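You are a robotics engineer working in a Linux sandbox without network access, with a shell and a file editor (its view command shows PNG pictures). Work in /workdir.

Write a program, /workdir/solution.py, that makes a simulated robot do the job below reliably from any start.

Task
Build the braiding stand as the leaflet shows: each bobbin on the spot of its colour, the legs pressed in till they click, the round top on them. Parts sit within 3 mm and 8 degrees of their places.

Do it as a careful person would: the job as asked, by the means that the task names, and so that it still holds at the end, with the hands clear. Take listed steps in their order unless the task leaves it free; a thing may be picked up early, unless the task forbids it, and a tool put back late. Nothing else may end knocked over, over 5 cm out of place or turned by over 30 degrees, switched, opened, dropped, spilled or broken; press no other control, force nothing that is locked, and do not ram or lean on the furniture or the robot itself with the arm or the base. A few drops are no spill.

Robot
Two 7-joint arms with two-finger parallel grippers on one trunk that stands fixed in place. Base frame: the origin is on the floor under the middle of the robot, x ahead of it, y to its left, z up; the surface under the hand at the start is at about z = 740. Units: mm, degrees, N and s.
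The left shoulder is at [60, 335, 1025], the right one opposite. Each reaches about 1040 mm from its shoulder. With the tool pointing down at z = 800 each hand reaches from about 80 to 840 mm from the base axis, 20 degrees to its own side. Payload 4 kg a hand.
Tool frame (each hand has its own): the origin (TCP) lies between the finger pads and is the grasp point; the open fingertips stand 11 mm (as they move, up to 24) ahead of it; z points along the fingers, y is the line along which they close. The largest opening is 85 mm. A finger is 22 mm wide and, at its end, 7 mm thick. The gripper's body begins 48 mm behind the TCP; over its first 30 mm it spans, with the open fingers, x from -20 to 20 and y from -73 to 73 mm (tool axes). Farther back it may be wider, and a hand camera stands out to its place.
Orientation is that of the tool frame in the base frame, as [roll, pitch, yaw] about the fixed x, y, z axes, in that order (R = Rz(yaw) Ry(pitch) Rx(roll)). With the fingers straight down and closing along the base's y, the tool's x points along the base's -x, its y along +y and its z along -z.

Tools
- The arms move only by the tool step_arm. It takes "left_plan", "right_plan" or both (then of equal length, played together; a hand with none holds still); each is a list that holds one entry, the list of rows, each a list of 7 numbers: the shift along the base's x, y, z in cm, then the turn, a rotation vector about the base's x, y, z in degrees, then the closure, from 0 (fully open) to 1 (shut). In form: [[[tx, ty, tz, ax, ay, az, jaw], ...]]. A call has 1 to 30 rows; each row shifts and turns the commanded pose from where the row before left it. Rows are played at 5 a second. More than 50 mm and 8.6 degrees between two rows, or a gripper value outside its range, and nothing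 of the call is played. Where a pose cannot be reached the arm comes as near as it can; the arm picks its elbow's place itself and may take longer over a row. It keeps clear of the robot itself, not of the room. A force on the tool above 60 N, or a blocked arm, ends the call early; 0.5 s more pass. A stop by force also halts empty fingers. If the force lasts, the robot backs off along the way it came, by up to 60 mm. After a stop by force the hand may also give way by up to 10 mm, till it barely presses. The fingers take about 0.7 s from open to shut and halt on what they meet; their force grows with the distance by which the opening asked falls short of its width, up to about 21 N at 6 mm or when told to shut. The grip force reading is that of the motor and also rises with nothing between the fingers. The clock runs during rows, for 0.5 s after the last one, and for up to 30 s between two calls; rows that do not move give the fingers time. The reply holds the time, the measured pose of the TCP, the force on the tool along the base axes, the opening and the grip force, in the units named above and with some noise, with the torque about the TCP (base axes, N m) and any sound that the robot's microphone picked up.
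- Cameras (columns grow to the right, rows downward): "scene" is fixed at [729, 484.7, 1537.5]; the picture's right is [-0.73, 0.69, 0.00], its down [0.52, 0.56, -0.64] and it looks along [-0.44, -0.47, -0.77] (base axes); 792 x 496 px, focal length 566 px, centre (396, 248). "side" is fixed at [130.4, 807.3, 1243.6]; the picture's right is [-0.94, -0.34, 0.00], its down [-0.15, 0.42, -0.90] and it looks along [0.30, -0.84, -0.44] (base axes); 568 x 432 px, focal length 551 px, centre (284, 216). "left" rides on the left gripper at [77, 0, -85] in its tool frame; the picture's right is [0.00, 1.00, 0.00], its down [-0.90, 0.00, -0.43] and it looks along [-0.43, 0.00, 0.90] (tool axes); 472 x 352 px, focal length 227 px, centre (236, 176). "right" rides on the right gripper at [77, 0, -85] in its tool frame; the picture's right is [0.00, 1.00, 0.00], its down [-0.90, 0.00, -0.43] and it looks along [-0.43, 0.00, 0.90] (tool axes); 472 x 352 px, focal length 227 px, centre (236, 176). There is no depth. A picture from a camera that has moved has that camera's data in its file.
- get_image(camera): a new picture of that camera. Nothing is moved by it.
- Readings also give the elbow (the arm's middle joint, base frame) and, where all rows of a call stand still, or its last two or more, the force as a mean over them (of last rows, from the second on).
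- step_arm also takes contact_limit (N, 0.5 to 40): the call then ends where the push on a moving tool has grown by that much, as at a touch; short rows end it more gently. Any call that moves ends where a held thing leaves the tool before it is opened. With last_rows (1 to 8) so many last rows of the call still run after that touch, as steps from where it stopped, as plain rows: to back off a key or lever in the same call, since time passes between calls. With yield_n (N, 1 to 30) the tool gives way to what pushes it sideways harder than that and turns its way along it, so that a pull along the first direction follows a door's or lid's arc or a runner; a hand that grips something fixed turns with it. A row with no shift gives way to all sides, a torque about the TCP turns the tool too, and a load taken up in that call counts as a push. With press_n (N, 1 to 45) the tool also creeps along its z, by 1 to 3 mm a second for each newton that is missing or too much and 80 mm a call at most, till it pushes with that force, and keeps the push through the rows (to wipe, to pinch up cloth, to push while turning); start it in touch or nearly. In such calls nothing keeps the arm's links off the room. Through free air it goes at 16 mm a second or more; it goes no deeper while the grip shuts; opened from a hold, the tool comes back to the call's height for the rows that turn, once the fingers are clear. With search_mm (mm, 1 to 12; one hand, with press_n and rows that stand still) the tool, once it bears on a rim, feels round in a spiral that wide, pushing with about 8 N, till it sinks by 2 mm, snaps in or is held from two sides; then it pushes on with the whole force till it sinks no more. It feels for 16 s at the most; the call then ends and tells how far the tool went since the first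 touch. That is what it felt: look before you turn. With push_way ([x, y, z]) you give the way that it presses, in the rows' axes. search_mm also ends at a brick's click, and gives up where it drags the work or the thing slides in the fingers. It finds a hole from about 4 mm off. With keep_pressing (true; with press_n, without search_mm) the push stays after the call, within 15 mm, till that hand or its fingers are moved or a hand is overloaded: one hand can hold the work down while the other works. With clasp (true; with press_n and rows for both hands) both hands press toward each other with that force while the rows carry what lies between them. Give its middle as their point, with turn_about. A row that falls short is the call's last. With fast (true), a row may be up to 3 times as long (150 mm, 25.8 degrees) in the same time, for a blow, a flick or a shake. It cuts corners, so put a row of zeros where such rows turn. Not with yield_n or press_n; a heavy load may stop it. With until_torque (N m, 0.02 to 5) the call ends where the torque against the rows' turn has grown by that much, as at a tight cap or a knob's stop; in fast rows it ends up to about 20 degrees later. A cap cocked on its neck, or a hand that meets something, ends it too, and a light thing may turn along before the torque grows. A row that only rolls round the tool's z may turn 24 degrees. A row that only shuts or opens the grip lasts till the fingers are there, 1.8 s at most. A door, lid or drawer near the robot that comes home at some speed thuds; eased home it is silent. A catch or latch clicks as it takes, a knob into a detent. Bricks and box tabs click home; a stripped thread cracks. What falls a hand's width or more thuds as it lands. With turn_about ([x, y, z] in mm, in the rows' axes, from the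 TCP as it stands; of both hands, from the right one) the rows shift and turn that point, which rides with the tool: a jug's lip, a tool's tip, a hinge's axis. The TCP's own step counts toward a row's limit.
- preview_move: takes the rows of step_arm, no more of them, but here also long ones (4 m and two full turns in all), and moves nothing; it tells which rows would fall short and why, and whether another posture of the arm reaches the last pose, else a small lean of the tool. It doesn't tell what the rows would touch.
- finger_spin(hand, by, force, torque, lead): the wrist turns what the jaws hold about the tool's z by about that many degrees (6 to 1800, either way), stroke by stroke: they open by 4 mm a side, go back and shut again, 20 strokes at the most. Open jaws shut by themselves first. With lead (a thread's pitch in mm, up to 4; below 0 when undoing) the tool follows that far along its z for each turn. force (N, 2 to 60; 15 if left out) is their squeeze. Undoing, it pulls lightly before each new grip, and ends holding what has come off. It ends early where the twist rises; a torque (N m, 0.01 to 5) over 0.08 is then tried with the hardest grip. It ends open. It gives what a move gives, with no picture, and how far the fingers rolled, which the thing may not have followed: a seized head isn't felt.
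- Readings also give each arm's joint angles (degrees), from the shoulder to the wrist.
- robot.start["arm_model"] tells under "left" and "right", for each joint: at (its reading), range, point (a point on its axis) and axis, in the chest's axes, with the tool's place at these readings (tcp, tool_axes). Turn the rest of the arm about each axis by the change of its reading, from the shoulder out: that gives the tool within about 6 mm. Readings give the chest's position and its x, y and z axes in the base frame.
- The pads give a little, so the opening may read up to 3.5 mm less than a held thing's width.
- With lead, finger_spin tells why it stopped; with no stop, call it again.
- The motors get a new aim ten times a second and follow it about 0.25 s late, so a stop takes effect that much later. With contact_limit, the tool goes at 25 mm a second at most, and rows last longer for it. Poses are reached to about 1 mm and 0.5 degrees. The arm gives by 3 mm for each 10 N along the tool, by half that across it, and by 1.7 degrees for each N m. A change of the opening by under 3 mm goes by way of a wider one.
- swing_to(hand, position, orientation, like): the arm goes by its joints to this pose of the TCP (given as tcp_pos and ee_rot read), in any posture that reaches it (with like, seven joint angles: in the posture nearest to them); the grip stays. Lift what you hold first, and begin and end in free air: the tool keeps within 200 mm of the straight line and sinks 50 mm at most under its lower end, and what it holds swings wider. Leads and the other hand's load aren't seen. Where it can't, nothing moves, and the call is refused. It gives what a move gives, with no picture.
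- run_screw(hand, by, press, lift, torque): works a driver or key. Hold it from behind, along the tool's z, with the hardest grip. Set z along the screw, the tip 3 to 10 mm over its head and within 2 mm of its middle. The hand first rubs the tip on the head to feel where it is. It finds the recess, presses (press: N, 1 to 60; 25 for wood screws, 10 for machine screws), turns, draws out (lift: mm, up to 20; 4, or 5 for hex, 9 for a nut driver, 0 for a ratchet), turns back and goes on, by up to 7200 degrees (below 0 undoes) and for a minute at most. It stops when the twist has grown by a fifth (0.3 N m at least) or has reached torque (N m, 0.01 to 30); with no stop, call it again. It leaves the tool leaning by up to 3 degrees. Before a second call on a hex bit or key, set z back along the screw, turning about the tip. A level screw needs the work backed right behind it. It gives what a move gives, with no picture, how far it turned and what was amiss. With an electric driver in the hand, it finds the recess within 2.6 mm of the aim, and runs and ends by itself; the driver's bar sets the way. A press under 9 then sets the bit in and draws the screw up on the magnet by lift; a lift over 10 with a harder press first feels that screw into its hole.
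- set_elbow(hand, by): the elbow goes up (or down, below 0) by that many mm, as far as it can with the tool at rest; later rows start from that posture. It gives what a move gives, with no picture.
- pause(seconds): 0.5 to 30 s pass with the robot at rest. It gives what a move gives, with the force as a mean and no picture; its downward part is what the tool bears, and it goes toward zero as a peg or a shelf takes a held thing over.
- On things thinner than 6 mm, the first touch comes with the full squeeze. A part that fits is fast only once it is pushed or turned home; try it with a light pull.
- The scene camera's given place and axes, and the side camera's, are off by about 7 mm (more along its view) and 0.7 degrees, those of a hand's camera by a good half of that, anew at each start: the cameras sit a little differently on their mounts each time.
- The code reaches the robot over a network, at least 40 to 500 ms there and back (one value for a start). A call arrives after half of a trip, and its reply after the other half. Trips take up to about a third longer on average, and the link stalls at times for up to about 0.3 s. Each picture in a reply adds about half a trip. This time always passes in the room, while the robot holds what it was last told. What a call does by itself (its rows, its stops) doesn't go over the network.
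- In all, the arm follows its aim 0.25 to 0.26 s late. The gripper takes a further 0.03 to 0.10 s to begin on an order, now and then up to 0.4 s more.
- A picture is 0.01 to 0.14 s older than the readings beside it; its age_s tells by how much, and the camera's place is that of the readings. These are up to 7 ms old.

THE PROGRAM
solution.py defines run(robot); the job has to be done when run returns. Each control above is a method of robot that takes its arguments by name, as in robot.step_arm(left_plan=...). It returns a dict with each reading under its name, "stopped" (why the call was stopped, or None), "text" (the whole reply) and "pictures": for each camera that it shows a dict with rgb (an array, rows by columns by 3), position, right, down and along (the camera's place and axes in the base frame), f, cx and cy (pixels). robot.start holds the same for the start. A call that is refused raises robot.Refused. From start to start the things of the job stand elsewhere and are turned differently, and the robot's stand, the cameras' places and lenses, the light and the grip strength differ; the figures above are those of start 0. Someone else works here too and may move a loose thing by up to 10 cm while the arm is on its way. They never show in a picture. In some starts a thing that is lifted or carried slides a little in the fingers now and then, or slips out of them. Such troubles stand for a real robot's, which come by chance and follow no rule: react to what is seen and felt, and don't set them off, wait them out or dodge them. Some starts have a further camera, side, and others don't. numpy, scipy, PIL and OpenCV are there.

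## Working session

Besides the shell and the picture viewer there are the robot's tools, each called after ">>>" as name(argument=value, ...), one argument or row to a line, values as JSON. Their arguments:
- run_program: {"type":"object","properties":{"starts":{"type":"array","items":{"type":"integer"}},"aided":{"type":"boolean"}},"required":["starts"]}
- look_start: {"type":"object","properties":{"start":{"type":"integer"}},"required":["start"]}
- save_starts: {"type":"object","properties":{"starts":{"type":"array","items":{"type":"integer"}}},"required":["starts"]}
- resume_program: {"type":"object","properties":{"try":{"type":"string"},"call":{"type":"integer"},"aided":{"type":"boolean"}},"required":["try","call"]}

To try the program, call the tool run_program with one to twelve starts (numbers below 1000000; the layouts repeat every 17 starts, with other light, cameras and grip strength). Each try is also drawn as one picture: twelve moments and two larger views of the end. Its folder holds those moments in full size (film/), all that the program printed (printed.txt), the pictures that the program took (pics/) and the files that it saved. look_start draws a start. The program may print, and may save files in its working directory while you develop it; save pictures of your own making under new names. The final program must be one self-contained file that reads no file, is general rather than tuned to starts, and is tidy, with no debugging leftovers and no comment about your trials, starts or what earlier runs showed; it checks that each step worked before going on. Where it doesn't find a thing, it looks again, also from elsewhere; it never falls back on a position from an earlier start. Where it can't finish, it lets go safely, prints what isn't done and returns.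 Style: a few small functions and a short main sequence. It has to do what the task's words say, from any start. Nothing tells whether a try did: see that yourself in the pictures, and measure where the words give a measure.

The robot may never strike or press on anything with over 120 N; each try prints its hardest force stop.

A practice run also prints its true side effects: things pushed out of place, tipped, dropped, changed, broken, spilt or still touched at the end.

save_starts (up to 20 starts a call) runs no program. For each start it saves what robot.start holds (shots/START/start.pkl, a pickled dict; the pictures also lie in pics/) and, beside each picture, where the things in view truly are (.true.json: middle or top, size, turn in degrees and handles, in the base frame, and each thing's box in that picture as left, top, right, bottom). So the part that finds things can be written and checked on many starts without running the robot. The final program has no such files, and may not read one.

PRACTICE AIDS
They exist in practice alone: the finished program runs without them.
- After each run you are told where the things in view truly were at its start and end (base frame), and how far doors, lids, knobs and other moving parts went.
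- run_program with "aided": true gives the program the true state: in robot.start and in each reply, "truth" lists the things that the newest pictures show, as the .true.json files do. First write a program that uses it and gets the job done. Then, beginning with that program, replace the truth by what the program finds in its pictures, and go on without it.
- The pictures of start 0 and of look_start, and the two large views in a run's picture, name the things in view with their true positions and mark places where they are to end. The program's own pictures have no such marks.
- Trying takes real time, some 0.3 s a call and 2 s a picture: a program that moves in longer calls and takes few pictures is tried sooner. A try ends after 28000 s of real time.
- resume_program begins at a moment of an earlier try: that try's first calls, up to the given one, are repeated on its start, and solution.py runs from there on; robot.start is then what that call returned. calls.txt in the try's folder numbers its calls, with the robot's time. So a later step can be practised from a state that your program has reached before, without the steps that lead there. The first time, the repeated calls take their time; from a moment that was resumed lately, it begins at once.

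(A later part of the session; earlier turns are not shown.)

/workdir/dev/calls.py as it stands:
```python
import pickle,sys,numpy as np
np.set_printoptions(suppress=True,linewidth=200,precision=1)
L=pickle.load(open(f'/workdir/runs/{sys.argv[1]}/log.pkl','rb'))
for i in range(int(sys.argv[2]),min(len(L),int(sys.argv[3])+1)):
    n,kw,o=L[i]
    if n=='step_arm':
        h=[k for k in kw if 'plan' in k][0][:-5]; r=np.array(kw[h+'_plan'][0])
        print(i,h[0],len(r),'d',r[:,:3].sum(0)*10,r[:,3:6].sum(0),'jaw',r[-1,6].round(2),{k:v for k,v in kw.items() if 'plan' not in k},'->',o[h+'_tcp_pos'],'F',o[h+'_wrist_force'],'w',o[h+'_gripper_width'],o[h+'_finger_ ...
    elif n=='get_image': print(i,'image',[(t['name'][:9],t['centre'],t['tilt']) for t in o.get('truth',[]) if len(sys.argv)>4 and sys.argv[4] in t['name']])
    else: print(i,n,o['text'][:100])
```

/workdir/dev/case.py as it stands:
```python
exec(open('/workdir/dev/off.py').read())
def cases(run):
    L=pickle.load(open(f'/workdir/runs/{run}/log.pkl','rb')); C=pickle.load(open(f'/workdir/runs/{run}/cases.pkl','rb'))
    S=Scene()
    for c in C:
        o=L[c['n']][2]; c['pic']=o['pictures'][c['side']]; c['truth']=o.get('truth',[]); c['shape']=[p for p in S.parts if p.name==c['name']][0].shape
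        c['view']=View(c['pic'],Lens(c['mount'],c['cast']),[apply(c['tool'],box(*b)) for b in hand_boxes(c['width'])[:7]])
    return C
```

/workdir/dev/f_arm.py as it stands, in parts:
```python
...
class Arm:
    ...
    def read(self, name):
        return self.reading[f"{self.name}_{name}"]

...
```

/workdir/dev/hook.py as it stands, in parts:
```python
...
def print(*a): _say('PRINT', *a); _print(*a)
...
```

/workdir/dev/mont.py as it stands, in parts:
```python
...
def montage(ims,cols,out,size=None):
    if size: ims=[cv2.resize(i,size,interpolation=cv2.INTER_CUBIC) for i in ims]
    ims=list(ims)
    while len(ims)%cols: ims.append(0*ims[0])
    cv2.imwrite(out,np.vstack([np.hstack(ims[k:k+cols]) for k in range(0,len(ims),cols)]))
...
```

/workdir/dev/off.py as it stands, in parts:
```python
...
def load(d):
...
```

```bash
cd /workdir && grep -n "=====\|PRINT" runs/012_start4/trace.txt | cut -c1-170; awk '/===== leg/{f=1} f' runs/012_start4/trace.txt | tail -75 | cut -c1-220
```

```text
17:[44 95s p16] choose_grasp ===== counterweight right [258.6  31.4 784.8] z [  0.  -0. -10.] posture [ 422.6   31.6 -103.5] 
29:[72 126s p24] choose_grasp ===== red bobbin left [ 300.1 -341.1  781.8] z [-0.  -2.6 -9.7] posture [644.8  47.7  26.3] 
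40:[96 154s p31] choose_grasp ===== green bobbin left [ 434.  -230.5  778.7] z [  0.   0. -10.] posture [681.   69.6  33.5] 
54:[128 185s p41] choose_grasp ===== yellow bobbin left [ 280.1 -111.2  778.6] z [ -0.   0. -10.] posture [501.5  40.6 -63.7] 
64:[154 213s p48] choose_grasp ===== blue bobbin left [498.6 226.7 779.7] z [-1.3 -2.2 -9.7] posture [483.3  45.3 -50.1] 
75:[183 248s p55] choose_grasp ===== leg 2 left [409.7 105.1 939.2] z [ -0.  -0. -10.] posture [474.8  57.7 -78.3] 
86:[212 281s p62] choose_grasp ===== leg 1 right [479.6 105.2 939.5] z [  0.  -0. -10.] posture [648.2  77.3 -73.6] 
99:[245 316s p71] choose_grasp ===== leg 4 left [409.4 165.1 940.3] z [ -0.  -0. -10.] posture [449.1  56.  -70.9] 
113:[276 346s p81] choose_grasp ===== leg 3 left [479.4 165.4 940.3] z [ -0.  -0. -10.] posture [505.3  60.3 -67. ] 
127:[308 393s p91] PRINT the leg 3 doesn't seem to be in its place
129:[323 422s p95] choose_grasp ===== leg 3 left [458.6 -55.5 940.3] z [ -0.  -0. -10.] posture [601.8  70.6 -59.4] 
138:[360 478s p107] PRINT the leg 3 slipped out of the fingers
140:[375 499s p111] choose_grasp ===== leg 3 left [387.9 501.7 926.6] z [  0.  -0. -10.] posture [ 424.4   52.3 -108. ] 
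150:[419 566s p127] PRINT the base is nowhere to be seen
152:[438 596s p131] choose_grasp ===== leg 3 left [273.9 599.4 767.5] z [ 5.4 -4.5 -7.1] posture [409.9  54.2 -15.5] 
161:[481 669s p147] PRINT the base is nowhere to be seen
164:[497 699s p151] choose_grasp ===== leg 3 left [253.6 564.7 768.4] z [ 4.9 -4.5 -7.5] posture [371.4  48.5 -11.9] 
168:[504 713s p153] PRINT the hand met something on its way to the leg 3
170:[513 726s p157] PRINT the leg 3 couldn't be put in its place
171:[514 732s p157] PRINT not done: ['leg 3', 'round top']
[242 313s p71] confirm base True 0.63 at [410.2 -96.3 772.6] tilt 0.1/0 err [ 0.2 -1.3 -0.4] 
[242 313s p71] confirm leg 1 True 0.80 at [ 452.6 -137.9  860.6] tilt 0.2/0 err [ 0.6 -0.9  0.6] 
[245 316s p71] choose_grasp ===== leg 4 left [409.4 165.1 940.3] z [ -0.  -0. -10.] posture [449.1  56.  -70.9] 
[248 320s p72] confirm leg 4 True 0.57 at [409.4 165.  861.4] tilt 0.1/0 err [-0.6  0.   1.4] 
[251 323s p73] confirm leg 4 True 0.60 at [409.2 164.9 860.9] tilt 0.1/0 err [-0.8 -0.1  0.9] 
[256 329s p74] check_grip 0.54/0.53 w 18.1 grip [-0.3  0.3 80.5] TRUE [ 0.6  0.5 80.8] axis [-0.1  0.1] at [409.1 164.5 906.3] tilt 0.3/1 err [-0.9 -0.5  0.3] off [ 43.1 218.8  47. ] 
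[259 332s p75] check_grip 0.55/0.59 w 18.1 grip [ 1.   0.8 81.1] TRUE [-0.5  0.6 81.2] axis [0.6 0.4] at [369.5 -53.8 914.1] tilt 1.0/1 err [1.5 0.2 0.1] off [-0.1  0.9 54.6] 
[259 332s p75] confirm base True 0.54 at [410.  -95.2 772.7] tilt 0.1/0 err [-0.  -0.2 -0.3] 
[262 335s p76] check_grip 0.57/0.64 w 18.1 grip [ 1.3  0.6 81.2] TRUE [-0.2 -0.1 81.5] axis [-0.   0.2] at [367.7 -54.3 877.3] tilt 0.9/1 err [ 1.7 -0.3  0.3] off [ 1.4 -1.2 17.7] 
[264 337s p77] check_grip 0.56/0.61 w 18.1 grip [-1.5  0.8 79.9] TRUE [-0.3  0.1 81.6] axis [0.4 0.4] at [366.  -55.  879.7] tilt 0.3/1 err [-1.  -1.   1.7] off [-2.2 -1.7 20. ] 
[266 338s p78] check_grip 0.62/0.63 w 18.1 grip [ 1.4  0.6 81.3] TRUE [-0.2  0.8 81.6] axis [0.4 0.3] at [369.5 -52.4 878.4] tilt 0.3/1 err [1.5 0.6 0.4] off [ 1.2  0.4 18.6] 
[268 339s p79] check_grip 0.57/0.58 w 18.1 grip [-2.1  0.8 79.6] TRUE [ 0.3  0.6 81.5] axis [0.2 0.8] at [364.6 -53.8 880.9] tilt 0.9/1 err [-2.4 -0.8  1.9] off [-2.5  0.8 21.1] 
[269 341s p79]    > heard: snap | stopped in row 2 (left hand): touch {'contact_limit': 9} [[-0.3, 0.0, 0.1]]
[269 341s p79] insert True short 1.7 
[274 346s p81] confirm base True 0.56 at [409.7 -94.9 773.6] tilt 0.1/0 err [-0.3  0.1  0.6] 
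[274 346s p81] confirm leg 4 True 0.76 at [367.2 -53.1 861.2] tilt 0.1/0 err [-0.8 -0.1  1.2] 
[276 346s p81] choose_grasp ===== leg 3 left [479.4 165.4 940.3] z [ -0.  -0. -10.] posture [505.3  60.3 -67. ] 
[279 350s p82] confirm leg 3 True 0.70 at [480.2 163.6 858.7] tilt 0.5/0 err [ 0.2 -1.4 -1.3] 
[282 352s p83] confirm leg 3 True 0.71 at [480.2 164.8 860.9] tilt 0.5/0 err [ 0.2 -0.2  0.9] 
[287 358s p84] check_grip 0.59/0.56 w 18.2 grip [ 0.6 -0.7 81.8] TRUE [ 0.7 -0.6 83.1] axis [-0.2  0.2] at [478.8 167.  907.3] tilt 0.2/0 err [-0.2 -0.   1.3] off [ 27.3 220.1  46.9] 
[290 361s p85] check_grip 0.67/0.72 w 18.2 grip [ 0.2 -0.6 81.6] TRUE [ 1.3 -0.5 82.5] axis [0.  0.3] at [450.9 -54.2 912.9] tilt 0.1/0 err [-1.1 -0.2  0.9] off [-0.8 -1.7 52.3] 
[290 361s p85] confirm base True 0.50 at [409.2 -95.2 771.1] tilt 0.1/0 err [-0.8 -0.2 -1.9] 
[293 364s p86] check_grip 0.71/0.74 w 18.2 grip [ 0.  -0.3 81.5] TRUE [ 0.7 -0.2 82.8] axis [0.2 0.2] at [450.3 -53.1 876.3] tilt 0.3/0 err [-0.7 -0.1  1.3] off [-1.2 -0.3 18.1] 
[295 365s p87] check_grip 0.68/0.74 w 18.2 grip [ 0.  -0.6 81.6] TRUE [ 1.1 -0.9 82.9] axis [0.3 0.3] at [452.  -53.5 877.3] tilt 0.4/1 err [-1.  -0.5  1.3] off [ 1.3  0.2 19.1] 
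[297 366s p88] check_grip 0.66/0.72 w 18.2 grip [-1.7 -0.1 80.7] TRUE [ 0.5 -0.4 82.9] axis [0.1 0.2] at [449.  -53.9 878.2] tilt 0.2/0 err [-2.  -0.9  2.2] off [-2.3 -1.2 19.8] 
[299 368s p89] check_grip 0.61/0.71 w 18.2 grip [-1.6 -0.5 80.8] TRUE [ 0.7 -0.5 82.3] axis [0.  0.1] at [449.7 -53.6 877.5] tilt 0.3/0 err [-2.3 -0.6  1.5] off [-1.5 -0.6 18.9] 
[300 370s p89]    > heard: snap | stopped in row 2 (left hand): touch {'contact_limit': 9} [[-0.5, 1.3, -0.7]]
[301 387s p89] insert True short 1.9 
[308 393s p91] confirm base True 0.43 at [411.8 -96.4 771.4] tilt 0.1/0 err [-3.2 -1.4 -1.6] 
[308 393s p91] confirm leg 3 True 0.81 at [458.1 -54.5 860.8] tilt 0.2/0 err [-0.9 -0.5  0.8] 
[308 393s p91] PRINT the leg 3 doesn't seem to be in its place
[319 413s p95] find leg 3 True 0.77 at [458.7 -55.8 860.3] tilt 0.2/0 err [-0.3 -1.8  0.3] (4s)
[323 422s p95] choose_grasp ===== leg 3 left [458.6 -55.5 940.3] z [ -0.  -0. -10.] posture [601.8  70.6 -59.4] 
[326 428s p96] confirm leg 3 True 0.78 at [458.1 -54.7 862.9] tilt 0.9/0 err [-0.9 -0.7  2.9] 
[329 430s p97] confirm leg 3 True 0.79 at [458.3 -54.3 861.5] tilt 0.1/0 err [-0.7 -0.3  1.5] 
[334 437s p98] check_grip 0.47/0.75 w 17.8 grip [13.7 -0.6 80.4] TRUE [16.4  0.  80.4] axis [-14.8   0.2] at [472.2 -50.1 906.9] tilt 15.2/16 err [-2.8 -0.1 -0.1] off [44.1 11.7 52. ] 
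[337 438s p99] check_grip 0.39/0.69 w 17.8 grip [32.3 -0.9 74. ] TRUE [33.7 -1.  73.5] axis [-31.5   0.7] at [470.7 -43.9 913.9] tilt 18.3/18 err [-1.3 -0.9 -0.1] off [44.7 26.6 60.7] 
[337 438s p99] confirm base False 0.14 at [411.8 -96.4 771.4] tilt 0.1/18 err [-47.2 -21.4 -42.6] 
[349 456s p103] find base False 0.08 at [411.8 -96.4 771.4] tilt 0.1/24 err [ 49.8  47.6 -66.6] 
[359 472s p107] find base False 0.06 at [411.8 -96.4 771.4] tilt 0.1/21 err [ 118.8 -185.4  -96.6] 
[360 478s p107]    > heard: thud, thud | stopped in row 12 (left hand): the held thing left the tool {} [[-0.1, 0.8, 0.3]]
[360 478s p107] PRINT the leg 3 slipped out of the fingers
[373 499s p111] find leg 3 True 0.66 at [387.8 501.6 846.6] tilt 0.1/0 err [ 0.8 -0.4 -1.4] 
[375 499s p111] choose_grasp ===== leg 3 left [387.9 501.7 926.6] z [  0.  -0. -10.] posture [ 424.4   52.3 -108. ] 
[378 506s p112] confirm leg 3 True 0.73 at [389.7 501.5 845.4] tilt 0.4/0 err [ 2.7 -0.5 -2.6] 
[381 508s p113] confirm leg 3 True 0.78 at [387.1 501.6 848.7] tilt 0.1/0 err [ 0.1 -0.4  0.7] 
[386 514s p114] check_grip 0.70/0.57 w 18.2 grip [-1.9  0.9 80.4] TRUE [-2.3  1.2 82. ] axis [ 1.  -1.1] at [388.5 500.1 894.6] tilt 2.0/2 err [-0.5  0.1  1.6] off [-61.5 555.3  37. ] 
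[389 519s p115] check_grip 0.44/0.47 w 18.2 grip [-3.8  1.8 79.5] TRUE [-4.2  2.2 81.2] axis [ 0.8 -0.3] at [453.9 -57.5 911.7] tilt 1.2/2 err [-0.1  0.5  1.7] off [-1.7 -2.1 53.3] 
[389 519s p115] confirm base False 0.16 at [411.8 -96.4 771.4] tilt 0.1/2 err [  4.8 -75.4 -50.6] 
[394 529s p116]    > heard: pop {} [[0.4, -0.1, -0.5]]
[402 538s p119] find base False 0.10 at [411.8 -96.4 771.4] tilt 0.1/0 err [ 74.8 -60.4  -1.6] 
[410 551s p123] find base False 0.15 at [411.8 -96.4 771.4] tilt 0.1/0 err [ 74.8 -60.4  -1.6] 
[419 566s p127] find base False 0.15 at [411.8 -96.4 771.4] tilt 0.1/0 err [ 74.8 -60.4  -1.6] 
[419 566s p127] PRINT the base is nowhere to be seen
[436 596s p131] find leg 3 True 0.62 at [340.1 543.2 750.1] tilt 89.7/90 err [0.1 0.2 1.1] (3s)
[438 596s p131] choose_grasp ===== leg 3 left [273.9 599.4 767.5] z [ 5.4 -4.5 -7.1] posture [409.9  54.2 -15.5] 
[442 610s p132] confirm leg 3 True 0.79 at [341.3 542.9 749.1] tilt 90.4/90 err [ 1.3 -0.1  0.1] 
[444 611s p133] confirm leg 3 True 0.76 at [339.9 543.3 749.9] tilt 90.1/90 err [-0.1  0.3  0.9] 
[449 617s p134] check_grip 0.41/0.40 w 18.3 grip [-49.8   0.5  74.8] TRUE [-49.5   0.8  75.5] axis [40.3 -0.4] at [340.6 543.  795.7] tilt 89.6/90 err [-0.4 -0.   0.7] off [-34.9 531.4  39.4] 
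[455 629s p135] check_grip 0.60/0.58 w 18.3 grip [-50.2   0.8  74.5] TRUE [-49.4   0.5  75.5] axis [40.5 -0.3] at [454.  -53.7 913.1] tilt 0.2/0 err [-0.   1.3  0.1] off [ 0.4  0.9 54.7] 
[455 629s p135] confirm base False 0.18 at [411.8 -96.4 771.4] tilt 0.1/0 err [ 74.8 -60.4  -1.6] 
[464 643s p139] find base False 0.16 at [411.8 -96.4 771.4] tilt 0.1/0 err [ 81.8 -70.4  -1.6] 
[472 655s p143] find base False 0.18 at [411.8 -96.4 771.4] tilt 0.1/0 err [ 81.8 -70.4  -1.6] 
[481 669s p147] find base False 0.16 at [411.8 -96.4 771.4] tilt 0.1/0 err [ 81.8 -70.4  -1.6] 
[481 669s p147] PRINT the base is nowhere to be seen
[484 681s p147]    > stopped in row 1 (left hand): touch {'contact_limit': 4} [[-0.9, 0.0, -1.2]]
[495 699s p151] find leg 3 True 0.58 at [312.9 510.4 752. ] tilt 86.4/90 err [-1.1 -1.6  3. ] (4s)
[497 699s p151] choose_grasp ===== leg 3 left [253.6 564.7 768.4] z [ 4.9 -4.5 -7.5] posture [371.4  48.5 -11.9] 
[500 708s p152] confirm leg 3 True 0.62 at [312.2 511.1 747.9] tilt 88.7/90 err [-1.8 -0.9 -1.1] 
[502 709s p153] confirm leg 3 True 0.70 at [312.9 512.  747. ] tilt 88.3/90 err [-1.1  0.  -2. ] 
[504 713s p153]    > stopped in row 2 (left hand): touch {'contact_limit': 4} [[0.0, -1.1, 0.4]]
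[504 713s p153] PRINT the hand met something on its way to the leg 3
[513 726s p157] find leg 3 True 0.56 at [314.6 513.2 744.6] tilt 92.7/90 err [ 0.6  1.2 -4.4] (4s)
[513 726s p157] PRINT the leg 3 couldn't be put in its place
[514 732s p157] PRINT not done: ['leg 3', 'round top']
```

```bash
cd /workdir && python dev/calls.py 012_start4 296 308 base | cut -c1-250; python - <<'E'
import pickle
L=pickle.load(open('/workdir/runs/012_start4/log.pkl','rb'))
print(L[300][2]['text']);print(L[301][2]['text'])
E
grep -n "PRINT\|search_mm\|press_n" runs/012_start[1-35-8]/trace.txt | cut -c1-220
```

```text
296 l 2 d [-0.4  0.5  0. ] [-0.2  0.1  0. ] jaw 1.0 {'contact_limit': 4} -> [450.5, -53.0, 958.9] F [0.0, -1.0, -0.3] w 18.2 23.9 t 366.4  []
297 image [('braiding ', [410.0, -95.0, 773.0], 0)]
298 l 2 d [ 1.1  0.2 -0.4] [ 0.1 -0.1  0. ] jaw 1.0 {'contact_limit': 4} -> [451.4, -53.1, 958.3] F [0.3, -0.3, -0.4] w 18.2 24.0 t 367.7  []
299 image [('braiding ', [410.0, -95.0, 773.0], 0)]
300 l 2 d [  0.    0.  -24.8] [0. 0. 0.] jaw 1.0 {'contact_limit': 9} -> [451.0, -53.0, 942.7] F [-0.5, 1.3, -0.7] w 18.2 23.5 t 369.6 stopped in row 2 (left hand): the force on the tool changed by as much ['heard: snap']
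301 l 2 d [0. 0. 0.] [0. 0. 0.] jaw 1.0 {'press_n': 8, 'search_mm': 4, 'push_way': [0, 0, -1]} -> [458.4, -54.8, 941.4] F [-1.9, 2.3, 6.2] w 18.2 23.5 t 386.8  []
302 l 4 d [0. 0. 0.] [0. 0. 0.] jaw 0.62 {} -> [458.4, -54.8, 941.3] F [0.6, 0.4, 0.2] w 31.3 0.0 t 388.8  []
303 l 3 d [ 0.  0. 65.] [0. 0. 0.] jaw 0.62 {} -> [458.5, -55.5, 1002.2] F [-0.1, -0.2, 0.5] w 31.3 0.1 t 389.9  []
304 image [('braiding ', [415.0, -95.0, 773.0], 0)]
305 l 2 d [0.  0.  7.8] [0. 0. 0.] jaw 0.62 {} -> [457.6, -55.5, 1010.4] F [0.6, -1.3, -0.1] w 31.3 0.1 t 391.0  []
306 l 3 d [-16.3  67.9  -0.4] [ 0.  -0.1  0. ] jaw 0.62 {} -> [442.0, 13.1, 1008.6] F [0.0, -0.6, 1.1] w 31.3 0.0 t 392.2  []
307 l 2 d [-0.7 -0.7 -6. ] [0.1 0.  0. ] jaw 0.62 {} -> [443.1, 11.8, 1002.6] F [-0.5, -0.7, -0.2] w 31.3 0.2 t 393.1  []
308 image [('braiding ', [415.0, -95.0, 773.0], 0)]
time_s: 369.6
left_tcp_pos: [451.0, -53.0, 942.7]
left_ee_rot: [179.6, -0.4, 15.1]
left_wrist_force: [-0.5, 1.3, -0.7]
left_moment: [0.05, 0.01, 0.05]
left_gripper_width: 18.2
left_finger_force: 23.5
left_joint angles: [44.7, 36.5, 0.5, 74.2, -0.2, 68.8, -59.3]
left_elbow: [240.7, 159.6, 1361.5]
right_tcp_pos: [327.9, -500.9, 1099.1]
right_ee_rot: [179.8, 0.2, 78.6]
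right_wrist_force: [0.4, -0.5, -0.5]
right_moment: [0.0, -0.02, -0.01]
right_gripper_width: 31.7
right_finger_force: 0.0
right_joint angles: [-154.2, -4.0, -114.0, 94.8, -3.6, 83.3, 119.1]
right_elbow: [85.7, -303.0, 1445.0]
left joints allow a turn about the tool's z of: [270.0, -150.0]
chest position: [0.1, 0.1, 1024.8]
chest axes: [[1.0, 0.0, 0.0], [0.0, 1.0, 0.0], [0.0, 0.0, 1.0]]
heard: snap
stopped in row 2 (left hand): the force on the tool changed by as much as was asked; the commanded pose now lies on the row's line, as far along as the tool got
time_s: 386.8
left_tcp_pos: [458.4, -54.8, 941.4]
left_ee_rot: [-179.7, -0.3, 14.2]
left_wrist_force: [-1.9, 2.3, 6.2]
left_mean force: [-1.45, 0.66, 7.58]
left_moment: [0.04, 0.02, 0.06]
left_gripper_width: 18.2
left_finger_force: 23.5
left_joint angles: [44.4, 37.9, 0.6, 71.8, 0.1, 70.4, -58.2]
left_elbow: [248.7, 154.3, 1356.4]
right_tcp_pos: [327.8, -500.9, 1099.1]
right_ee_rot: [179.8, 0.2, 78.6]
right_wrist_force: [0.2, 0.0, 0.1]
right_mean force: [0.0, 0.03, -0.02]
right_moment: [0.02, -0.01, 0.0]
right_gripper_width: 31.7
right_finger_force: 0.1
right_joint angles: [-154.1, -4.0, -113.9, 94.8, -3.6, 83.3, 119.1]
right_elbow: [85.7, -303.0, 1445.0]
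left joints allow a turn about the tool's z of: [270.0, -150.0]
the left tool went since the first touch: [7.5, -1.7, -1.3]
chest position: [0.0, 0.2, 1024.8]
chest axes: [[1.0, 0.0, 0.0001], [0.0, 1.0, -0.0001], [-0.0001, 0.0001, 1.0]]
runs/012_start1/trace.txt:106:[256 360s p76] PRINT the leg 4 isn't seen in the fingers
runs/012_start1/trace.txt:131:[328 466s p95]    > heard: snap | stopped in row 2 (left hand): it sank and bears again, or is held from two sides {'press_n': 8, 'search_mm': 4, 'push_way': [0, 0, -1]} [[-0.3, 1.4, 0.2]]
runs/012_start1/trace.txt:147:[363 514s p106] PRINT not done: []
runs/012_start2/trace.txt:98:[236 321s p70]    > heard: snap {'press_n': 18, 'push_way': [0, 0, -1]} [[-6.1, 5.6, 17.0]]
runs/012_start2/trace.txt:102:[243 328s p72] PRINT the leg 2 doesn't seem to be in its place
runs/012_start2/trace.txt:107:[262 360s p77] PRINT the leg 2 isn't where it was
runs/012_start2/trace.txt:110:[273 377s p81] PRINT no hand can bring the leg 2 to its place
runs/012_start2/trace.txt:113:[283 394s p85] PRINT no hand can bring the leg 2 to its place
runs/012_start2/trace.txt:116:[295 411s p89] PRINT no hand can bring the leg 2 to its place
runs/012_start2/trace.txt:153:[392 528s p115] PRINT not done: []
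runs/012_start3/trace.txt:148:[345 464s p104] PRINT not done: []
runs/012_start5/trace.txt:65:[155 228s p46] PRINT the blue bobbin isn't where it was
runs/012_start5/trace.txt:70:[169 252s p51] PRINT the blue bobbin isn't where it was
runs/012_start5/trace.txt:76:[192 290s p60] PRINT the blue bobbin isn't where it was
runs/012_start5/trace.txt:81:[206 313s p65] PRINT the blue bobbin isn't where it was
runs/012_start5/trace.txt:86:[220 337s p70] PRINT the blue bobbin isn't where it was
runs/012_start5/trace.txt:88:[228 351s p74] PRINT the blue bobbin couldn't be put in its place
runs/012_start5/trace.txt:89:[230 356s p74] PRINT not done: ['blue bobbin', 'leg 1', 'leg 2', 'leg 3', 'leg 4', 'round top']
runs/012_start6/trace.txt:44:[99 170s p33] PRINT the hand met something on its way to the green bobbin
runs/012_start6/trace.txt:50:[117 199s p39] PRINT the hand met something on its way to the green bobbin
runs/012_start6/trace.txt:96:[236 358s p72]    > heard: snap | stopped in row 2 (left hand): it sank and bears again, or is held from two sides {'press_n': 8, 'search_mm': 4, 'push_way': [0, 0, -1]} [[-3.2, -1.0, 1.6]]
runs/012_start6/trace.txt:129:[310 439s p93]    > heard: snap | stopped in row 2 (left hand): it sank and bears again, or is held from two sides {'press_n': 8, 'search_mm': 4, 'push_way': [0, 0, -1]} [[-0.6, 1.0, 0.5]]
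runs/012_start6/trace.txt:157:[373 519s p111] PRINT not done: []
runs/012_start7/trace.txt:132:[320 512s p92]    > stopped in row 2 (right hand): it sank and bears again, or is held from two sides {'press_n': 8, 'search_mm': 4, 'push_way': [0, 0, -1]} [[-0.3, -0.4, 0.1]]
runs/012_start7/trace.txt:135:[325 517s p94] PRINT the round top doesn't seem to be in its place
runs/012_start7/trace.txt:146:[358 575s p104]    > stopped in row 2 (left hand): it sank and bears again, or is held from two sides {'press_n': 8, 'search_mm': 4, 'push_way': [0, 0, -1]} [[-0.6, 1.0, -1.4]]
runs/012_start7/trace.txt:149:[364 585s p106] PRINT not done: []
runs/012_start8/trace.txt:137:[328 453s p95] PRINT not done: []
```

```bash
cd /workdir && sed -n 86,120p runs/012_start2/trace.txt | cut -c1-210; echo; sed -n 120,150p runs/012_start7/trace.txt | cut -c1-210
```

```text
[207 290s p63] confirm leg 2 True 0.52 at [629.8 149.8 862.5] tilt 0.3/0 err [-0.2 -5.2  2.5] 
[211 293s p64] confirm leg 2 True 0.31 at [629.8 154.8 859.4] tilt 0.0/0 err [-0.2 -0.2 -0.6] 
[216 300s p65] check_grip 0.41/0.59 w 18.0 grip [-17.9  -0.2  63.9] TRUE [-16.7  -0.4  76.7] axis [ 9.4 -0.2] at [628.  153.7 915. ] tilt 5.2/0 err [-3.  -3.3 12. ] off [ 31.8 248.   56.6] 
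[221 306s p66] check_grip 0.51/0.57 w 18.0 grip [-19.8  -0.   62.8] TRUE [-16.9  -0.   76.8] axis [ 9.2 -0.1] at [599.5 -86.5 913.3] tilt 0.3/5 err [-4.5  2.5 13.3] off [-1.7  1.5 54.6] 
[221 306s p66] confirm base True 0.59 at [560.2 -44.9 771.8] tilt 0.1/0 err [ 0.2  0.1 -1.2] 
[223 308s p66]    > stopped in row 2 (left hand): touch {'contact_limit': 4} [[0.2, 0.0, 0.7]]
[223 308s p66] insert False short 27.8 
[227 311s p67] check_grip 0.43/0.67 w 18.0 grip [-17.1   0.3  75.9] TRUE [-17.4   0.5  76.2] axis [15.7  0.2] at [607.3 -90.  901.4] tilt 6.5/6 err [0.3 0.  0.4] off [-4.5  3.2 43.3] 
[227 311s p67] confirm base True 0.59 at [560.3 -44.7 771.8] tilt 0.1/0 err [ 0.3  0.3 -1.2] 
[230 314s p68] check_grip 0.58/0.71 w 18.0 grip [-22.5  -0.2  83.7] TRUE [-17.6   0.3  76.3] axis [14.3  0.2] at [599.9 -84.2 868.5] tilt 1.4/1 err [-2.1  1.8 -8.5] off [0.2 1.8 9.8] 
[232 315s p69] check_grip 0.71/0.69 w 18.0 grip [-22.8  -0.2  83.6] TRUE [-17.3  -0.5  76.1] axis [14.3  0.2] at [601.9 -85.6 875.4] tilt 0.2/1 err [-3.1  1.4 -8.6] off [ 0.2  1.3 16.7] 
[234 317s p70] check_grip 0.69/0.70 w 18.0 grip [-22.9  -0.3  83.5] TRUE [-17.9  -0.3  76.6] axis [14.5  0.2] at [601.3 -87.5 877. ] tilt 0.2/1 err [-2.7  1.5 -8. ] off [-0.2 -0.5 18.3] 
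[236 321s p70]    > heard: snap {'press_n': 18, 'push_way': [0, 0, -1]} [[-6.1, 5.6, 17.0]]
[236 321s p70] insert True short -7.3 
[243 328s p72] confirm base True 0.61 at [560.2 -45.1 772. ] tilt 0.1/0 err [ 0.2 -0.1 -1. ] 
[243 328s p72] confirm leg 2 True 0.56 at [602.1 -87.  854. ] tilt 0.5/0 err [ 0.1 -0.  -6. ] 
[243 328s p72] PRINT the leg 2 doesn't seem to be in its place
[256 350s p76] find leg 2 True 0.34 at [560.2 158.8 860. ] tilt 0.4/0 err [  0.2 -56.2   0. ] 
[259 355s p76] choose_grasp ===== leg 2 left [558.6 156.5 939.7] z [ 1.8  1.8 -9.7] posture [544.4  59.3 -81.2] 
[262 360s p77] confirm leg 2 False 0.09 at [560.2 158.8 860. ] tilt 0.4/0 err [  0.2 -56.2   0. ] 
[262 360s p77] confirm leg 2 False 0.09 at [560.2 158.8 860. ] tilt 0.4/0 err [  0.2 -56.2   0. ] 
[262 360s p77] PRINT the leg 2 isn't where it was
[273 377s p81] find leg 2 True 0.53 at [559.3 215.  859.4] tilt 0.5/0 err [-0.7 -0.  -0.6] 
[273 377s p81] choose_grasp ===== leg 2 NONE 
[273 377s p81] PRINT no hand can bring the leg 2 to its place
[283 394s p85] find leg 2 True 0.41 at [626.1 215.3 859.7] tilt 1.3/0 err [-3.9  0.3 -0.3] 
[283 394s p85] choose_grasp ===== leg 2 NONE 
[283 394s p85] PRINT no hand can bring the leg 2 to its place
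[295 411s p89] find leg 2 True 0.52 at [559.8 215.1 859.7] tilt 0.1/0 err [-0.2  0.1 -0.3] 
[295 411s p89] choose_grasp ===== leg 2 NONE 
[295 411s p89] PRINT no hand can bring the leg 2 to its place
[307 429s p93] find leg 2 True 0.71 at [601.2 -89.9 859.6] tilt 1.7/0 err [-0.8 -2.9 -0.4] 
[309 429s p93] choose_grasp ===== leg 1 left [559.6 213.4 940.7] z [ -0.  -0. -10.] posture [561.6  65.9 -58.7] 
[313 437s p94] confirm leg 1 True 0.54 at [559.2 216.9 859.4] tilt 1.7/0 err [-0.8  1.9 -0.6] 
[317 441s p95] confirm leg 1 True 0.59 at [559.2 214.5 859.8] tilt 0.6/0 err [-0.8 -0.5 -0.2] 

[290 463s p84] insert True short 2.8 
[297 471s p86] confirm base True 0.43 at [406.6 -44.8 771.3] tilt 0.1/0 err [-1.4 -5.8 -1.7] 
[297 471s p86] confirm leg 4 True 0.78 at [453.1  -1.1 860.6] tilt 0.3/0 err [-0.9 -0.1  0.6] 
[300 475s p86] choose_grasp ===== round top right [ 501.7 -302.6  785.8] z [ -0.  -0. -10.] posture [448.5  34.9 -70.8] 
[303 481s p87] confirm round top True 0.83 at [ 455.6 -290.5  771.4] tilt 0.8/0 err [ 0.6 -0.5 -1.6] 
[305 483s p88] confirm round top True 0.79 at [ 455.6 -290.6  770.4] tilt 0.3/0 err [ 0.6 -0.6 -2.6] 
[310 491s p89] check_grip 0.74/0.67 w 55.1 grip [ -1.8 -47.3  15.3] TRUE [ -0.5 -47.1  13.3] axis [-0.2 -1.8] at [ 454.5 -292.2  815. ] tilt 1.6/0 err [-0.5 -1.2 -2. ] off [  51.7 -246.6 -144.1] 
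[313 496s p90] check_grip 0.61/0.60 w 55.1 grip [ -1.8 -47.2  15. ] TRUE [ -1.  -46.5  12.8] axis [-0.3 -1.1] at [ 203.1   12.5 1015.8] tilt 0.6/1 err [-0.9 -0.5 -2.2] off [-204.2   54.7   56.5] 
[313 496s p90] confirm base True 0.43 at [405.7 -40.3 770.7] tilt 0.1/0 err [-2.3 -1.3 -2.3] 
[316 500s p91] check_grip 0.70/0.67 w 55.1 grip [ -1.8 -47.2  14.6] TRUE [ -0.5 -46.9  12.5] axis [-0.6 -1.2] at [404.3 -40.2 974.9] tilt 0.7/1 err [-0.7 -1.2 -2.1] off [-1.3  0.3 16.2] 
[318 502s p92] check_grip 0.69/0.66 w 55.1 grip [ -2.  -47.2  14.8] TRUE [ -1.  -47.3  12.9] axis [-0.4 -1.2] at [405.8 -40.  973.2] tilt 0.2/1 err [-0.2 -1.  -1.8] off [ 0.2  0.5 14.5] 
[319 504s p92]    > stopped in row 1 (right hand): touch {'contact_limit': 9} [[0.5, 0.3, -0.1]]
[320 512s p92]    > stopped in row 2 (right hand): it sank and bears again, or is held from two sides {'press_n': 8, 'search_mm': 4, 'push_way': [0, 0, -1]} [[-0.3, -0.4, 0.1]]
[320 512s p92] insert True short 2.2 
[325 517s p94] confirm round top True 0.77 at [409.9 -40.  958.5] tilt 0.7/0 err [-0.1 -1.  -2.5] 
[325 517s p94] PRINT the round top doesn't seem to be in its place
[335 536s p98] find round top True 0.67 at [409.9 -39.8 958.8] tilt 0.3/0 err [-0.1 -0.8 -2.2] 
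[338 542s p98] choose_grasp ===== round top left [409.9   7.7 973.8] z [ -0.   0. -10.] posture [544.5  67.9 -43.1] 
[341 549s p99] confirm round top True 0.72 at [408.9 -39.2 957.4] tilt 2.0/0 err [-1.1 -0.2 -3.6] 
[343 551s p100] confirm round top True 0.74 at [408.9 -38.7 957.9] tilt 1.4/0 err [-1.1  0.3 -3.1] 
[348 559s p101] check_grip 0.64/0.65 w 54.6 grip [-0.8 47.3 14.9] TRUE [-0.7 47.7 13. ] axis [-2.2  0.3] at [ 408.   -38.6 1003.1] tilt 2.3/0 err [-0.   0.4 -1.9] off [ 2.6  2.  44.4] 
[351 562s p102] check_grip 0.69/0.64 w 54.6 grip [-1.  47.5 15.9] TRUE [-0.6 47.2 13.2] axis [-0.6 -0.5] at [ 420.5 -252.3 1008.3] tilt 1.6/5 err [-0.5 -0.3 -2.7] off [  21.7 -211.4   49.8] 
[351 562s p102] confirm base True 0.48 at [407.7 -42.4 773.8] tilt 0.1/0 err [-1.3 -3.4  0.8] 
[354 567s p103] check_grip 0.62/0.60 w 54.6 grip [-0.9 47.3 15.7] TRUE [-1.  47.4 12.5] axis [-0.7 -0.5] at [409.  -42.8 976.8] tilt 0.1/4 err [-0.   0.2 -3.2] off [ 1.4 -0.2 15. ] 
[356 569s p104] check_grip 0.58/0.55 w 54.6 grip [-0.7 47.2 15.4] TRUE [-0.8 47.3 13.2] axis [-1.4 -0.4] at [408.  -42.9 977.8] tilt 0.8/4 err [ 0.   0.1 -2.2] off [ 0.5 -0.2 16. ] 
[357 571s p104]    > stopped in row 1 (left hand): touch {'contact_limit': 9} [[0.8, 2.3, -1.7]]
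[358 575s p104]    > stopped in row 2 (left hand): it sank and bears again, or is held from two sides {'press_n': 8, 'search_mm': 4, 'push_way': [0, 0, -1]} [[-0.6, 1.0, -1.4]]
[358 575s p104] insert True short -1.7 
[363 580s p106] confirm round top True 0.77 at [407.8 -39.9 958.1] tilt 1.5/0 err [-0.2  0.1 -2.9] 
[364 585s p106] PRINT not done: []
```

```bash
cd /workdir && grep "blue" runs/012_start5/trace.txt | cut -c1-200; echo; sed -n 39,62p runs/012_start6/trace.txt | cut -c1-210; echo; sed -n 100,112p runs/012_start1/trace.txt | cut -c1-210
```

```text
[38 59s p16] find blue bobbin True 0.36 at [616.9 256.8 760. ] tilt 6.1/21 err [-0.1  2.8 -3. ] (5s)
[152 224s p45] choose_grasp ===== blue bobbin left [616.7 257.  767. ] z [ -0.   0. -10.] posture [564.5  47.9  -8. ] 
[155 228s p46] confirm blue bobbin False 0.20 at [616.9 256.8 760. ] tilt 6.1/21 err [-0.1  2.8 -3. ] 
[155 228s p46] confirm blue bobbin False 0.20 at [616.9 256.8 760. ] tilt 6.1/21 err [-0.1  2.8 -3. ] 
[155 228s p46] PRINT the blue bobbin isn't where it was
[163 242s p50] find blue bobbin True 0.48 at [617.8 254.5 759.5] tilt 7.3/21 err [ 0.8  0.5 -3.5] 
[165 242s p50] choose_grasp ===== blue bobbin left [617.4 254.5 766.6] z [ -0.   0. -10.] posture [565.5  48.   -8.2] 
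[169 252s p51] confirm blue bobbin False 0.14 at [617.8 254.5 759.5] tilt 7.3/21 err [ 0.8  0.5 -3.5] 
[169 252s p51] confirm blue bobbin False 0.14 at [617.8 254.5 759.5] tilt 7.3/21 err [ 0.8  0.5 -3.5] 
[169 252s p51] PRINT the blue bobbin isn't where it was
[177 266s p55] find blue bobbin False 0.28 at [617.8 254.5 759.5] tilt 7.3/21 err [ 0.8  0.5 -3.5] 
[186 278s p59] find blue bobbin True 0.41 at [617.7 255.3 759.5] tilt 5.8/21 err [ 0.7  1.3 -3.5] 
[188 278s p59] choose_grasp ===== blue bobbin left [617.4 255.3 766.5] z [ -0.   0. -10.] posture [565.4  48.   -8.1] 
[192 290s p60] confirm blue bobbin False 0.28 at [617.7 255.3 759.5] tilt 5.8/21 err [ 0.7  1.3 -3.5] 
[192 290s p60] confirm blue bobbin False 0.28 at [617.7 255.3 759.5] tilt 5.8/21 err [ 0.7  1.3 -3.5] 
[192 290s p60] PRINT the blue bobbin isn't where it was
[200 304s p64] find blue bobbin True 0.43 at [617.3 255.3 756.6] tilt 6.1/21 err [ 0.3  1.3 -6.4] 
[202 304s p64] choose_grasp ===== blue bobbin left [617.  255.2 763.6] z [ -0.   0. -10.] posture [564.7  47.6  -8.2] 
[206 313s p65] confirm blue bobbin False 0.19 at [617.3 255.3 756.6] tilt 6.1/21 err [ 0.3  1.3 -6.4] 
[206 313s p65] confirm blue bobbin False 0.19 at [617.3 255.3 756.6] tilt 6.1/21 err [ 0.3  1.3 -6.4] 
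[206 313s p65] PRINT the blue bobbin isn't where it was
[214 328s p69] find blue bobbin True 0.42 at [617.3 255.5 755.9] tilt 4.4/21 err [ 0.3  1.5 -7.1] 
[216 328s p69] choose_grasp ===== blue bobbin left [617.  255.5 765.9] z [ -0.   0. -10.] posture [565.   47.9  -8.1] 
[220 337s p70] confirm blue bobbin False 0.17 at [617.3 255.5 755.9] tilt 4.4/21 err [ 0.3  1.5 -7.1] 
[220 337s p70] confirm blue bobbin False 0.17 at [617.3 255.5 755.9] tilt 4.4/21 err [ 0.3  1.5 -7.1] 
[220 337s p70] PRINT the blue bobbin isn't where it was
[228 351s p74] find blue bobbin True 0.39 at [617.4 255.8 755.7] tilt 1.5/21 err [ 0.4  1.8 -7.3] 
[228 351s p74] PRINT the blue bobbin couldn't be put in its place
[230 356s p74] PRINT not done: ['blue bobbin', 'leg 1', 'leg 2', 'leg 3', 'leg 4', 'round top']

[90 157s p31] confirm red bobbin True 0.80 at [441.7  56.4 791.8] tilt 0.3/0 err [1.7 1.4 0.8] 
[92 157s p31] choose_grasp ===== green bobbin right [ 435.4 -314.9  778.3] z [ -0.   0. -10.] posture [381.2  25.7   3.1] 
[95 164s p32] confirm green bobbin True 0.62 at [ 437.  -323.4  763.6] tilt 0.8/0 err [ 2.  -0.4  4.6] 
[97 166s p33] confirm green bobbin True 0.78 at [ 434.7 -320.9  758. ] tilt 1.5/0 err [-0.3  2.1 -1. ] 
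[99 170s p33]    > stopped in row 3 (right hand): touch {'contact_limit': 4} [[0.1, 0.3, 1.1]]
[99 170s p33] PRINT the hand met something on its way to the green bobbin
[108 186s p37] find green bobbin True 0.51 at [ 434.7 -318.7  766.1] tilt 4.6/0 err [-0.3  4.3  7.1] 
[110 186s p37] choose_grasp ===== green bobbin right [ 434.9 -318.6  776.1] z [  0.  -0. -10.] posture [ 380.2   25.3 -102.5] 
[113 193s p38] confirm green bobbin True 0.66 at [ 436.8 -320.1  760.9] tilt 3.7/0 err [1.8 2.9 1.9] 
[115 195s p39] confirm green bobbin True 0.72 at [ 436.8 -321.8  759.7] tilt 0.7/0 err [1.8 1.2 0.7] 
[117 199s p39]    > stopped in row 3 (right hand): touch {'contact_limit': 4} [[0.0, -0.3, 1.1]]
[117 199s p39] PRINT the hand met something on its way to the green bobbin
[126 214s p43] find green bobbin True 0.67 at [ 436.9 -320.4  759.2] tilt 3.7/0 err [1.9 2.6 0.2] 
[128 214s p43] choose_grasp ===== green bobbin right [ 437.  -320.3  778.2] z [  0.  -0. -10.] posture [ 382.6   25.9 -102.8] 
[131 221s p44] confirm green bobbin True 0.70 at [ 438.5 -321.2  758.4] tilt 4.9/0 err [ 3.5  1.8 -0.6] 
[133 223s p45] confirm green bobbin True 0.74 at [ 436.8 -322.   758.9] tilt 0.3/0 err [ 1.8  1.  -0.1] 
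[138 231s p46] check_grip 0.82/0.82 w 35.7 grip [-1.2  2.2 17.9] TRUE [-2.6 -0.4 18.7] axis [ 0.1 -0.2] at [ 439.2 -321.   805.8] tilt 0.1/0 err [2.2 2.  0.8] off [ -71.  -447.    14.6] 
[142 236s p47] check_grip 0.82/0.81 w 35.2 grip [-2.1  2.8 17.2] TRUE [-2.2  0.5 17.5] axis [ 0.2 -0.1] at [511.1 123.  852.3] tilt 0.2/0 err [1.1 2.  0.3] off [-0.3 -2.9 61.1] 
[142 236s p47] confirm base True 0.85 at [511.1  56.9 773.6] tilt 0.0/0 err [1.1 1.9 0.6] 
[145 239s p48] check_grip 0.75/0.64 w 35.2 grip [-1.1  2.7 18. ] TRUE [-2.6 -0.4 21.5] axis [1.2 0.1] at [510.2 127.4 817.5] tilt 1.2/1 err [0.2 3.4 3.5] off [-0.7  0.3 25.9] 
[147 241s p49] check_grip 0.75/0.66 w 35.2 grip [-1.   2.6 18.1] TRUE [-2.2 -0.7 21.4] axis [1.1 0.1] at [511.6 126.4 818.3] tilt 0.4/0 err [0.6 3.4 3.3] off [ 0.1 -0.6 26.6] 
[148 244s p49]    > stopped in row 2 (right hand): touch {'contact_limit': 9} [[-1.0, 0.7, 0.3]]
[148 244s p49] insert True short 2.9 
[153 248s p51] confirm base True 0.88 at [511.3  57.  773.4] tilt 0.0/0 err [1.3 2.  0.4] 

[239 338s p71] choose_grasp ===== leg 4 left [510.5 214.8 941.8] z [ -0.   0. -10.] posture [518.4  61.7  30.1] 
[242 343s p72] confirm leg 4 True 0.65 at [510.8 214.8 861.6] tilt 0.2/0 err [ 0.8 -0.2  1.6] 
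[245 346s p73] confirm leg 4 True 0.77 at [510.8 214.9 862.2] tilt 0.3/0 err [ 0.8 -0.1  2.2] 
[250 353s p74] check_grip 0.64/0.63 w 18.1 grip [-0.8  0.3 79.9] TRUE [-1.1  0.6 82. ] axis [ 0.1 -0.2] at [510.4 216.  906.1] tilt 0.5/1 err [0.4 0.  2.1] off [ 39.3 218.3  46. ] 
[253 357s p75] check_grip 0.34/0.42 w 18.1 grip [-0.2  0.3 80.2] TRUE [-1.5  0.3 82.3] axis [0.5 0.1] at [469.   -6.2 914.1] tilt 0.2/0 err [ 0.  -1.2  2.1] off [ 0.2 -3.6 54. ] 
[253 357s p75] confirm base True 0.60 at [510.6 -44.7 772.3] tilt 0.1/0 err [ 0.6  0.3 -0.7] 
[256 360s p76] PRINT the leg 4 isn't seen in the fingers
[260 368s p76]    > stopped in row 2 (left hand): touch {'contact_limit': 4} [[0.6, -0.9, -0.6]]
[273 389s p80] find leg 4 True 0.84 at [510.4 216.5 860.4] tilt 0.2/0 err [0.4 0.5 0.4] 
[275 389s p80] choose_grasp ===== leg 4 left [510.1 216.4 940.4] z [  0.   0. -10.] posture [517.2  61.4 120.2] 
[278 394s p81] confirm leg 4 True 0.80 at [511.1 216.5 859.6] tilt 0.3/0 err [ 1.1  0.5 -0.4] 
[282 398s p82] confirm leg 4 True 0.79 at [510.5 216.4 861.2] tilt 0.1/0 err [0.5 0.4 1.2] 
[287 405s p83] check_grip 0.71/0.71 w 18.3 grip [-0.1 -0.1 79.7] TRUE [ 0.3 -0.6 80.9] axis [-0.1  0.4] at [510.9 215.6 906.2] tilt 0.4/0 err [-0.1  0.6  1.2] off [ 41.7 217.6  46.9] 
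```

```bash
cd /workdir && sed -n 106,121p runs/012_start7/trace.txt | cut -c1-210; python dev/calls.py 012_start7 280 292 base | cut -c1-250; cat > tmp/v.py <<'E'
exec(open('/workdir/dev/case.py').read())
ims=[]
for run,ns in (('012_start1',(250,253)),('012_start2',(216,221,230)),('012_start4',(266,))):
    for c in cases(run):
        if c['n'] in ns:
            im=c['pic']['rgb'][...,::-1]
            ims.append(cv2.resize(im[40:300,126:346],None,fx=2,fy=2,interpolation=cv2.INTER_CUBIC))
montage(ims,3,'tmp/a.png')
E
python tmp/v.py
```

```text
[261 410s p76] check_grip 0.67/0.68 w 18.2 grip [-0.4  0.2 79.1] TRUE [ 1.   0.3 79.8] axis [ 0.7 -0.3] at [366.6  -2.4 875.8] tilt 0.3/1 err [-1.4 -0.4  0.8] off [-0.7  1.5 18.4] 
[263 412s p77] check_grip 0.68/0.68 w 18.2 grip [-0.3 -0.  79.1] TRUE [ 0.6  0.3 79.1] axis [ 0.8 -0.3] at [367.1  -3.9 877. ] tilt 0.2/1 err [-0.9  0.1 -0. ] off [-0.3  0.2 19.4] 
[264 414s p77]    > heard: snap | stopped in row 2 (left hand): touch {'contact_limit': 9} [[-0.6, -0.3, 0.5]]
[264 414s p77] insert True short 2.8 
[269 419s p79] confirm base True 0.53 at [409.6 -45.2 770.8] tilt 0.1/0 err [-0.4 -0.2 -2.2] 
[269 419s p79] confirm leg 1 True 0.74 at [367.2  -3.1 860.4] tilt 0.4/0 err [-0.8 -0.1  0.4] 
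[271 419s p79] choose_grasp ===== leg 4 left [479.1 214.4 939.9] z [ -0.  -0. -10.] posture [490.6  59.  -61.1] 
[274 425s p80] confirm leg 4 True 0.66 at [479.7 213.  858.5] tilt 0.6/0 err [-0.3 -2.  -1.5] 
[277 428s p81] confirm leg 4 True 0.68 at [479.6 215.4 860.4] tilt 0.2/0 err [-0.4  0.4  0.4] 
[282 436s p82] check_grip 0.62/0.65 w 18.1 grip [ 0.3  0.2 80.1] TRUE [ 0.   0.7 81.1] axis [ 0.2 -0.6] at [478.9 216.6 906. ] tilt 0.5/0 err [-0.1  0.6  1. ] off [ 27.3 219.   47.9] 
[285 439s p83] check_grip 0.71/0.69 w 18.1 grip [-0.3  0.3 79.8] TRUE [ 0.4  0.8 80.9] axis [ 0.7 -0.4] at [451.2  -4.7 911.1] tilt 0.8/0 err [-0.8  0.3  1.1] off [-1.7 -1.5 53.3] 
[285 439s p83] confirm base True 0.51 at [409.  -45.4 770.7] tilt 0.1/0 err [-1.  -0.4 -2.3] 
[288 443s p84] check_grip 0.74/0.72 w 18.1 grip [-0.7  0.2 79.6] TRUE [ 0.4  0.4 80.7] axis [ 0.8 -0.3] at [450.8  -3.2 876.1] tilt 0.2/1 err [-1.2 -0.2  1.1] off [-0.2  0.3 18.3] 
[289 446s p84]    > heard: snap | stopped in row 2 (left hand): touch {'contact_limit': 9} [[0.2, -0.6, 0.0]]
[290 463s p84] insert True short 2.8 
[297 471s p86] confirm base True 0.43 at [406.6 -44.8 771.3] tilt 0.1/0 err [-1.4 -5.8 -1.7] 
280 l 4 d [0. 0. 0.] [0. 0. 0.] jaw 1.0 {} -> [478.9, 215.8, 940.6] F [-0.4, 0.4, 0.5] w 18.1 40.6 t 434.5  []
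281 l 3 d [ 0.  0. 45.] [0. 0. 0.] jaw 1.0 {} -> [478.6, 216.4, 986.1] F [0.0, 0.3, -1.2] w 18.1 40.9 t 435.9  []
282 image [('braiding ', [410.0, -45.0, 773.0], 0)]
283 preview_move every row is in reach
284 l 8 d [ -27.5 -220.6    5.8] [  0.6   0.  -30.1] jaw 1.0 {} -> [451.6, -5.0, 990.9] F [-0.4, 0.5, 1.3] w 18.1 40.8 t 439.3  []
285 image [('braiding ', [410.0, -45.0, 773.0], 0)]
286 l 2 d [ -1.4   1.1 -14.3] [ 0.1 -0.8 -0. ] jaw 1.0 {} -> [450.4, -3.9, 977.6] F [-0.3, 0.1, -0.2] w 18.1 41.2 t 441.3  []
287 l 2 d [ -0.2   0.  -21. ] [ 0.  0. -0.] jaw 1.0 {'contact_limit': 4} -> [450.7, -3.7, 955.7] F [-0.2, 0.7, 0.1] w 18.1 41.0 t 443.1  []
288 image [('braiding ', [410.0, -45.0, 773.0], 0)]
289 l 2 d [  0.    0.  -24.3] [0. 0. 0.] jaw 1.0 {'contact_limit': 9} -> [451.2, -3.0, 940.6] F [0.2, -0.6, 0.0] w 18.1 40.5 t 445.8 stopped in row 2 (left hand): the force on the tool changed by as much ['heard: snap']
290 l 2 d [0. 0. 0.] [-0.  0.  0.] jaw 1.0 {'press_n': 8, 'search_mm': 4, 'push_way': [0, 0, -1]} -> [453.5, -1.2, 940.2] F [4.5, 5.0, 8.1] w 18.1 40.6 t 463.2  []
291 l 4 d [0. 0. 0.] [0. 0. 0.] jaw 0.62 {} -> [453.4, -1.2, 940.1] F [0.0, -0.1, 0.0] w 32.4 0.0 t 465.4  []
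292 l 3 d [ 0.  0. 65.] [0. 0. 0.] jaw 0.62 {} -> [448.3, -5.0, 1001.2] F [-0.1, -1.2, -0.2] w 32.4 0.0 t 466.8  []
```

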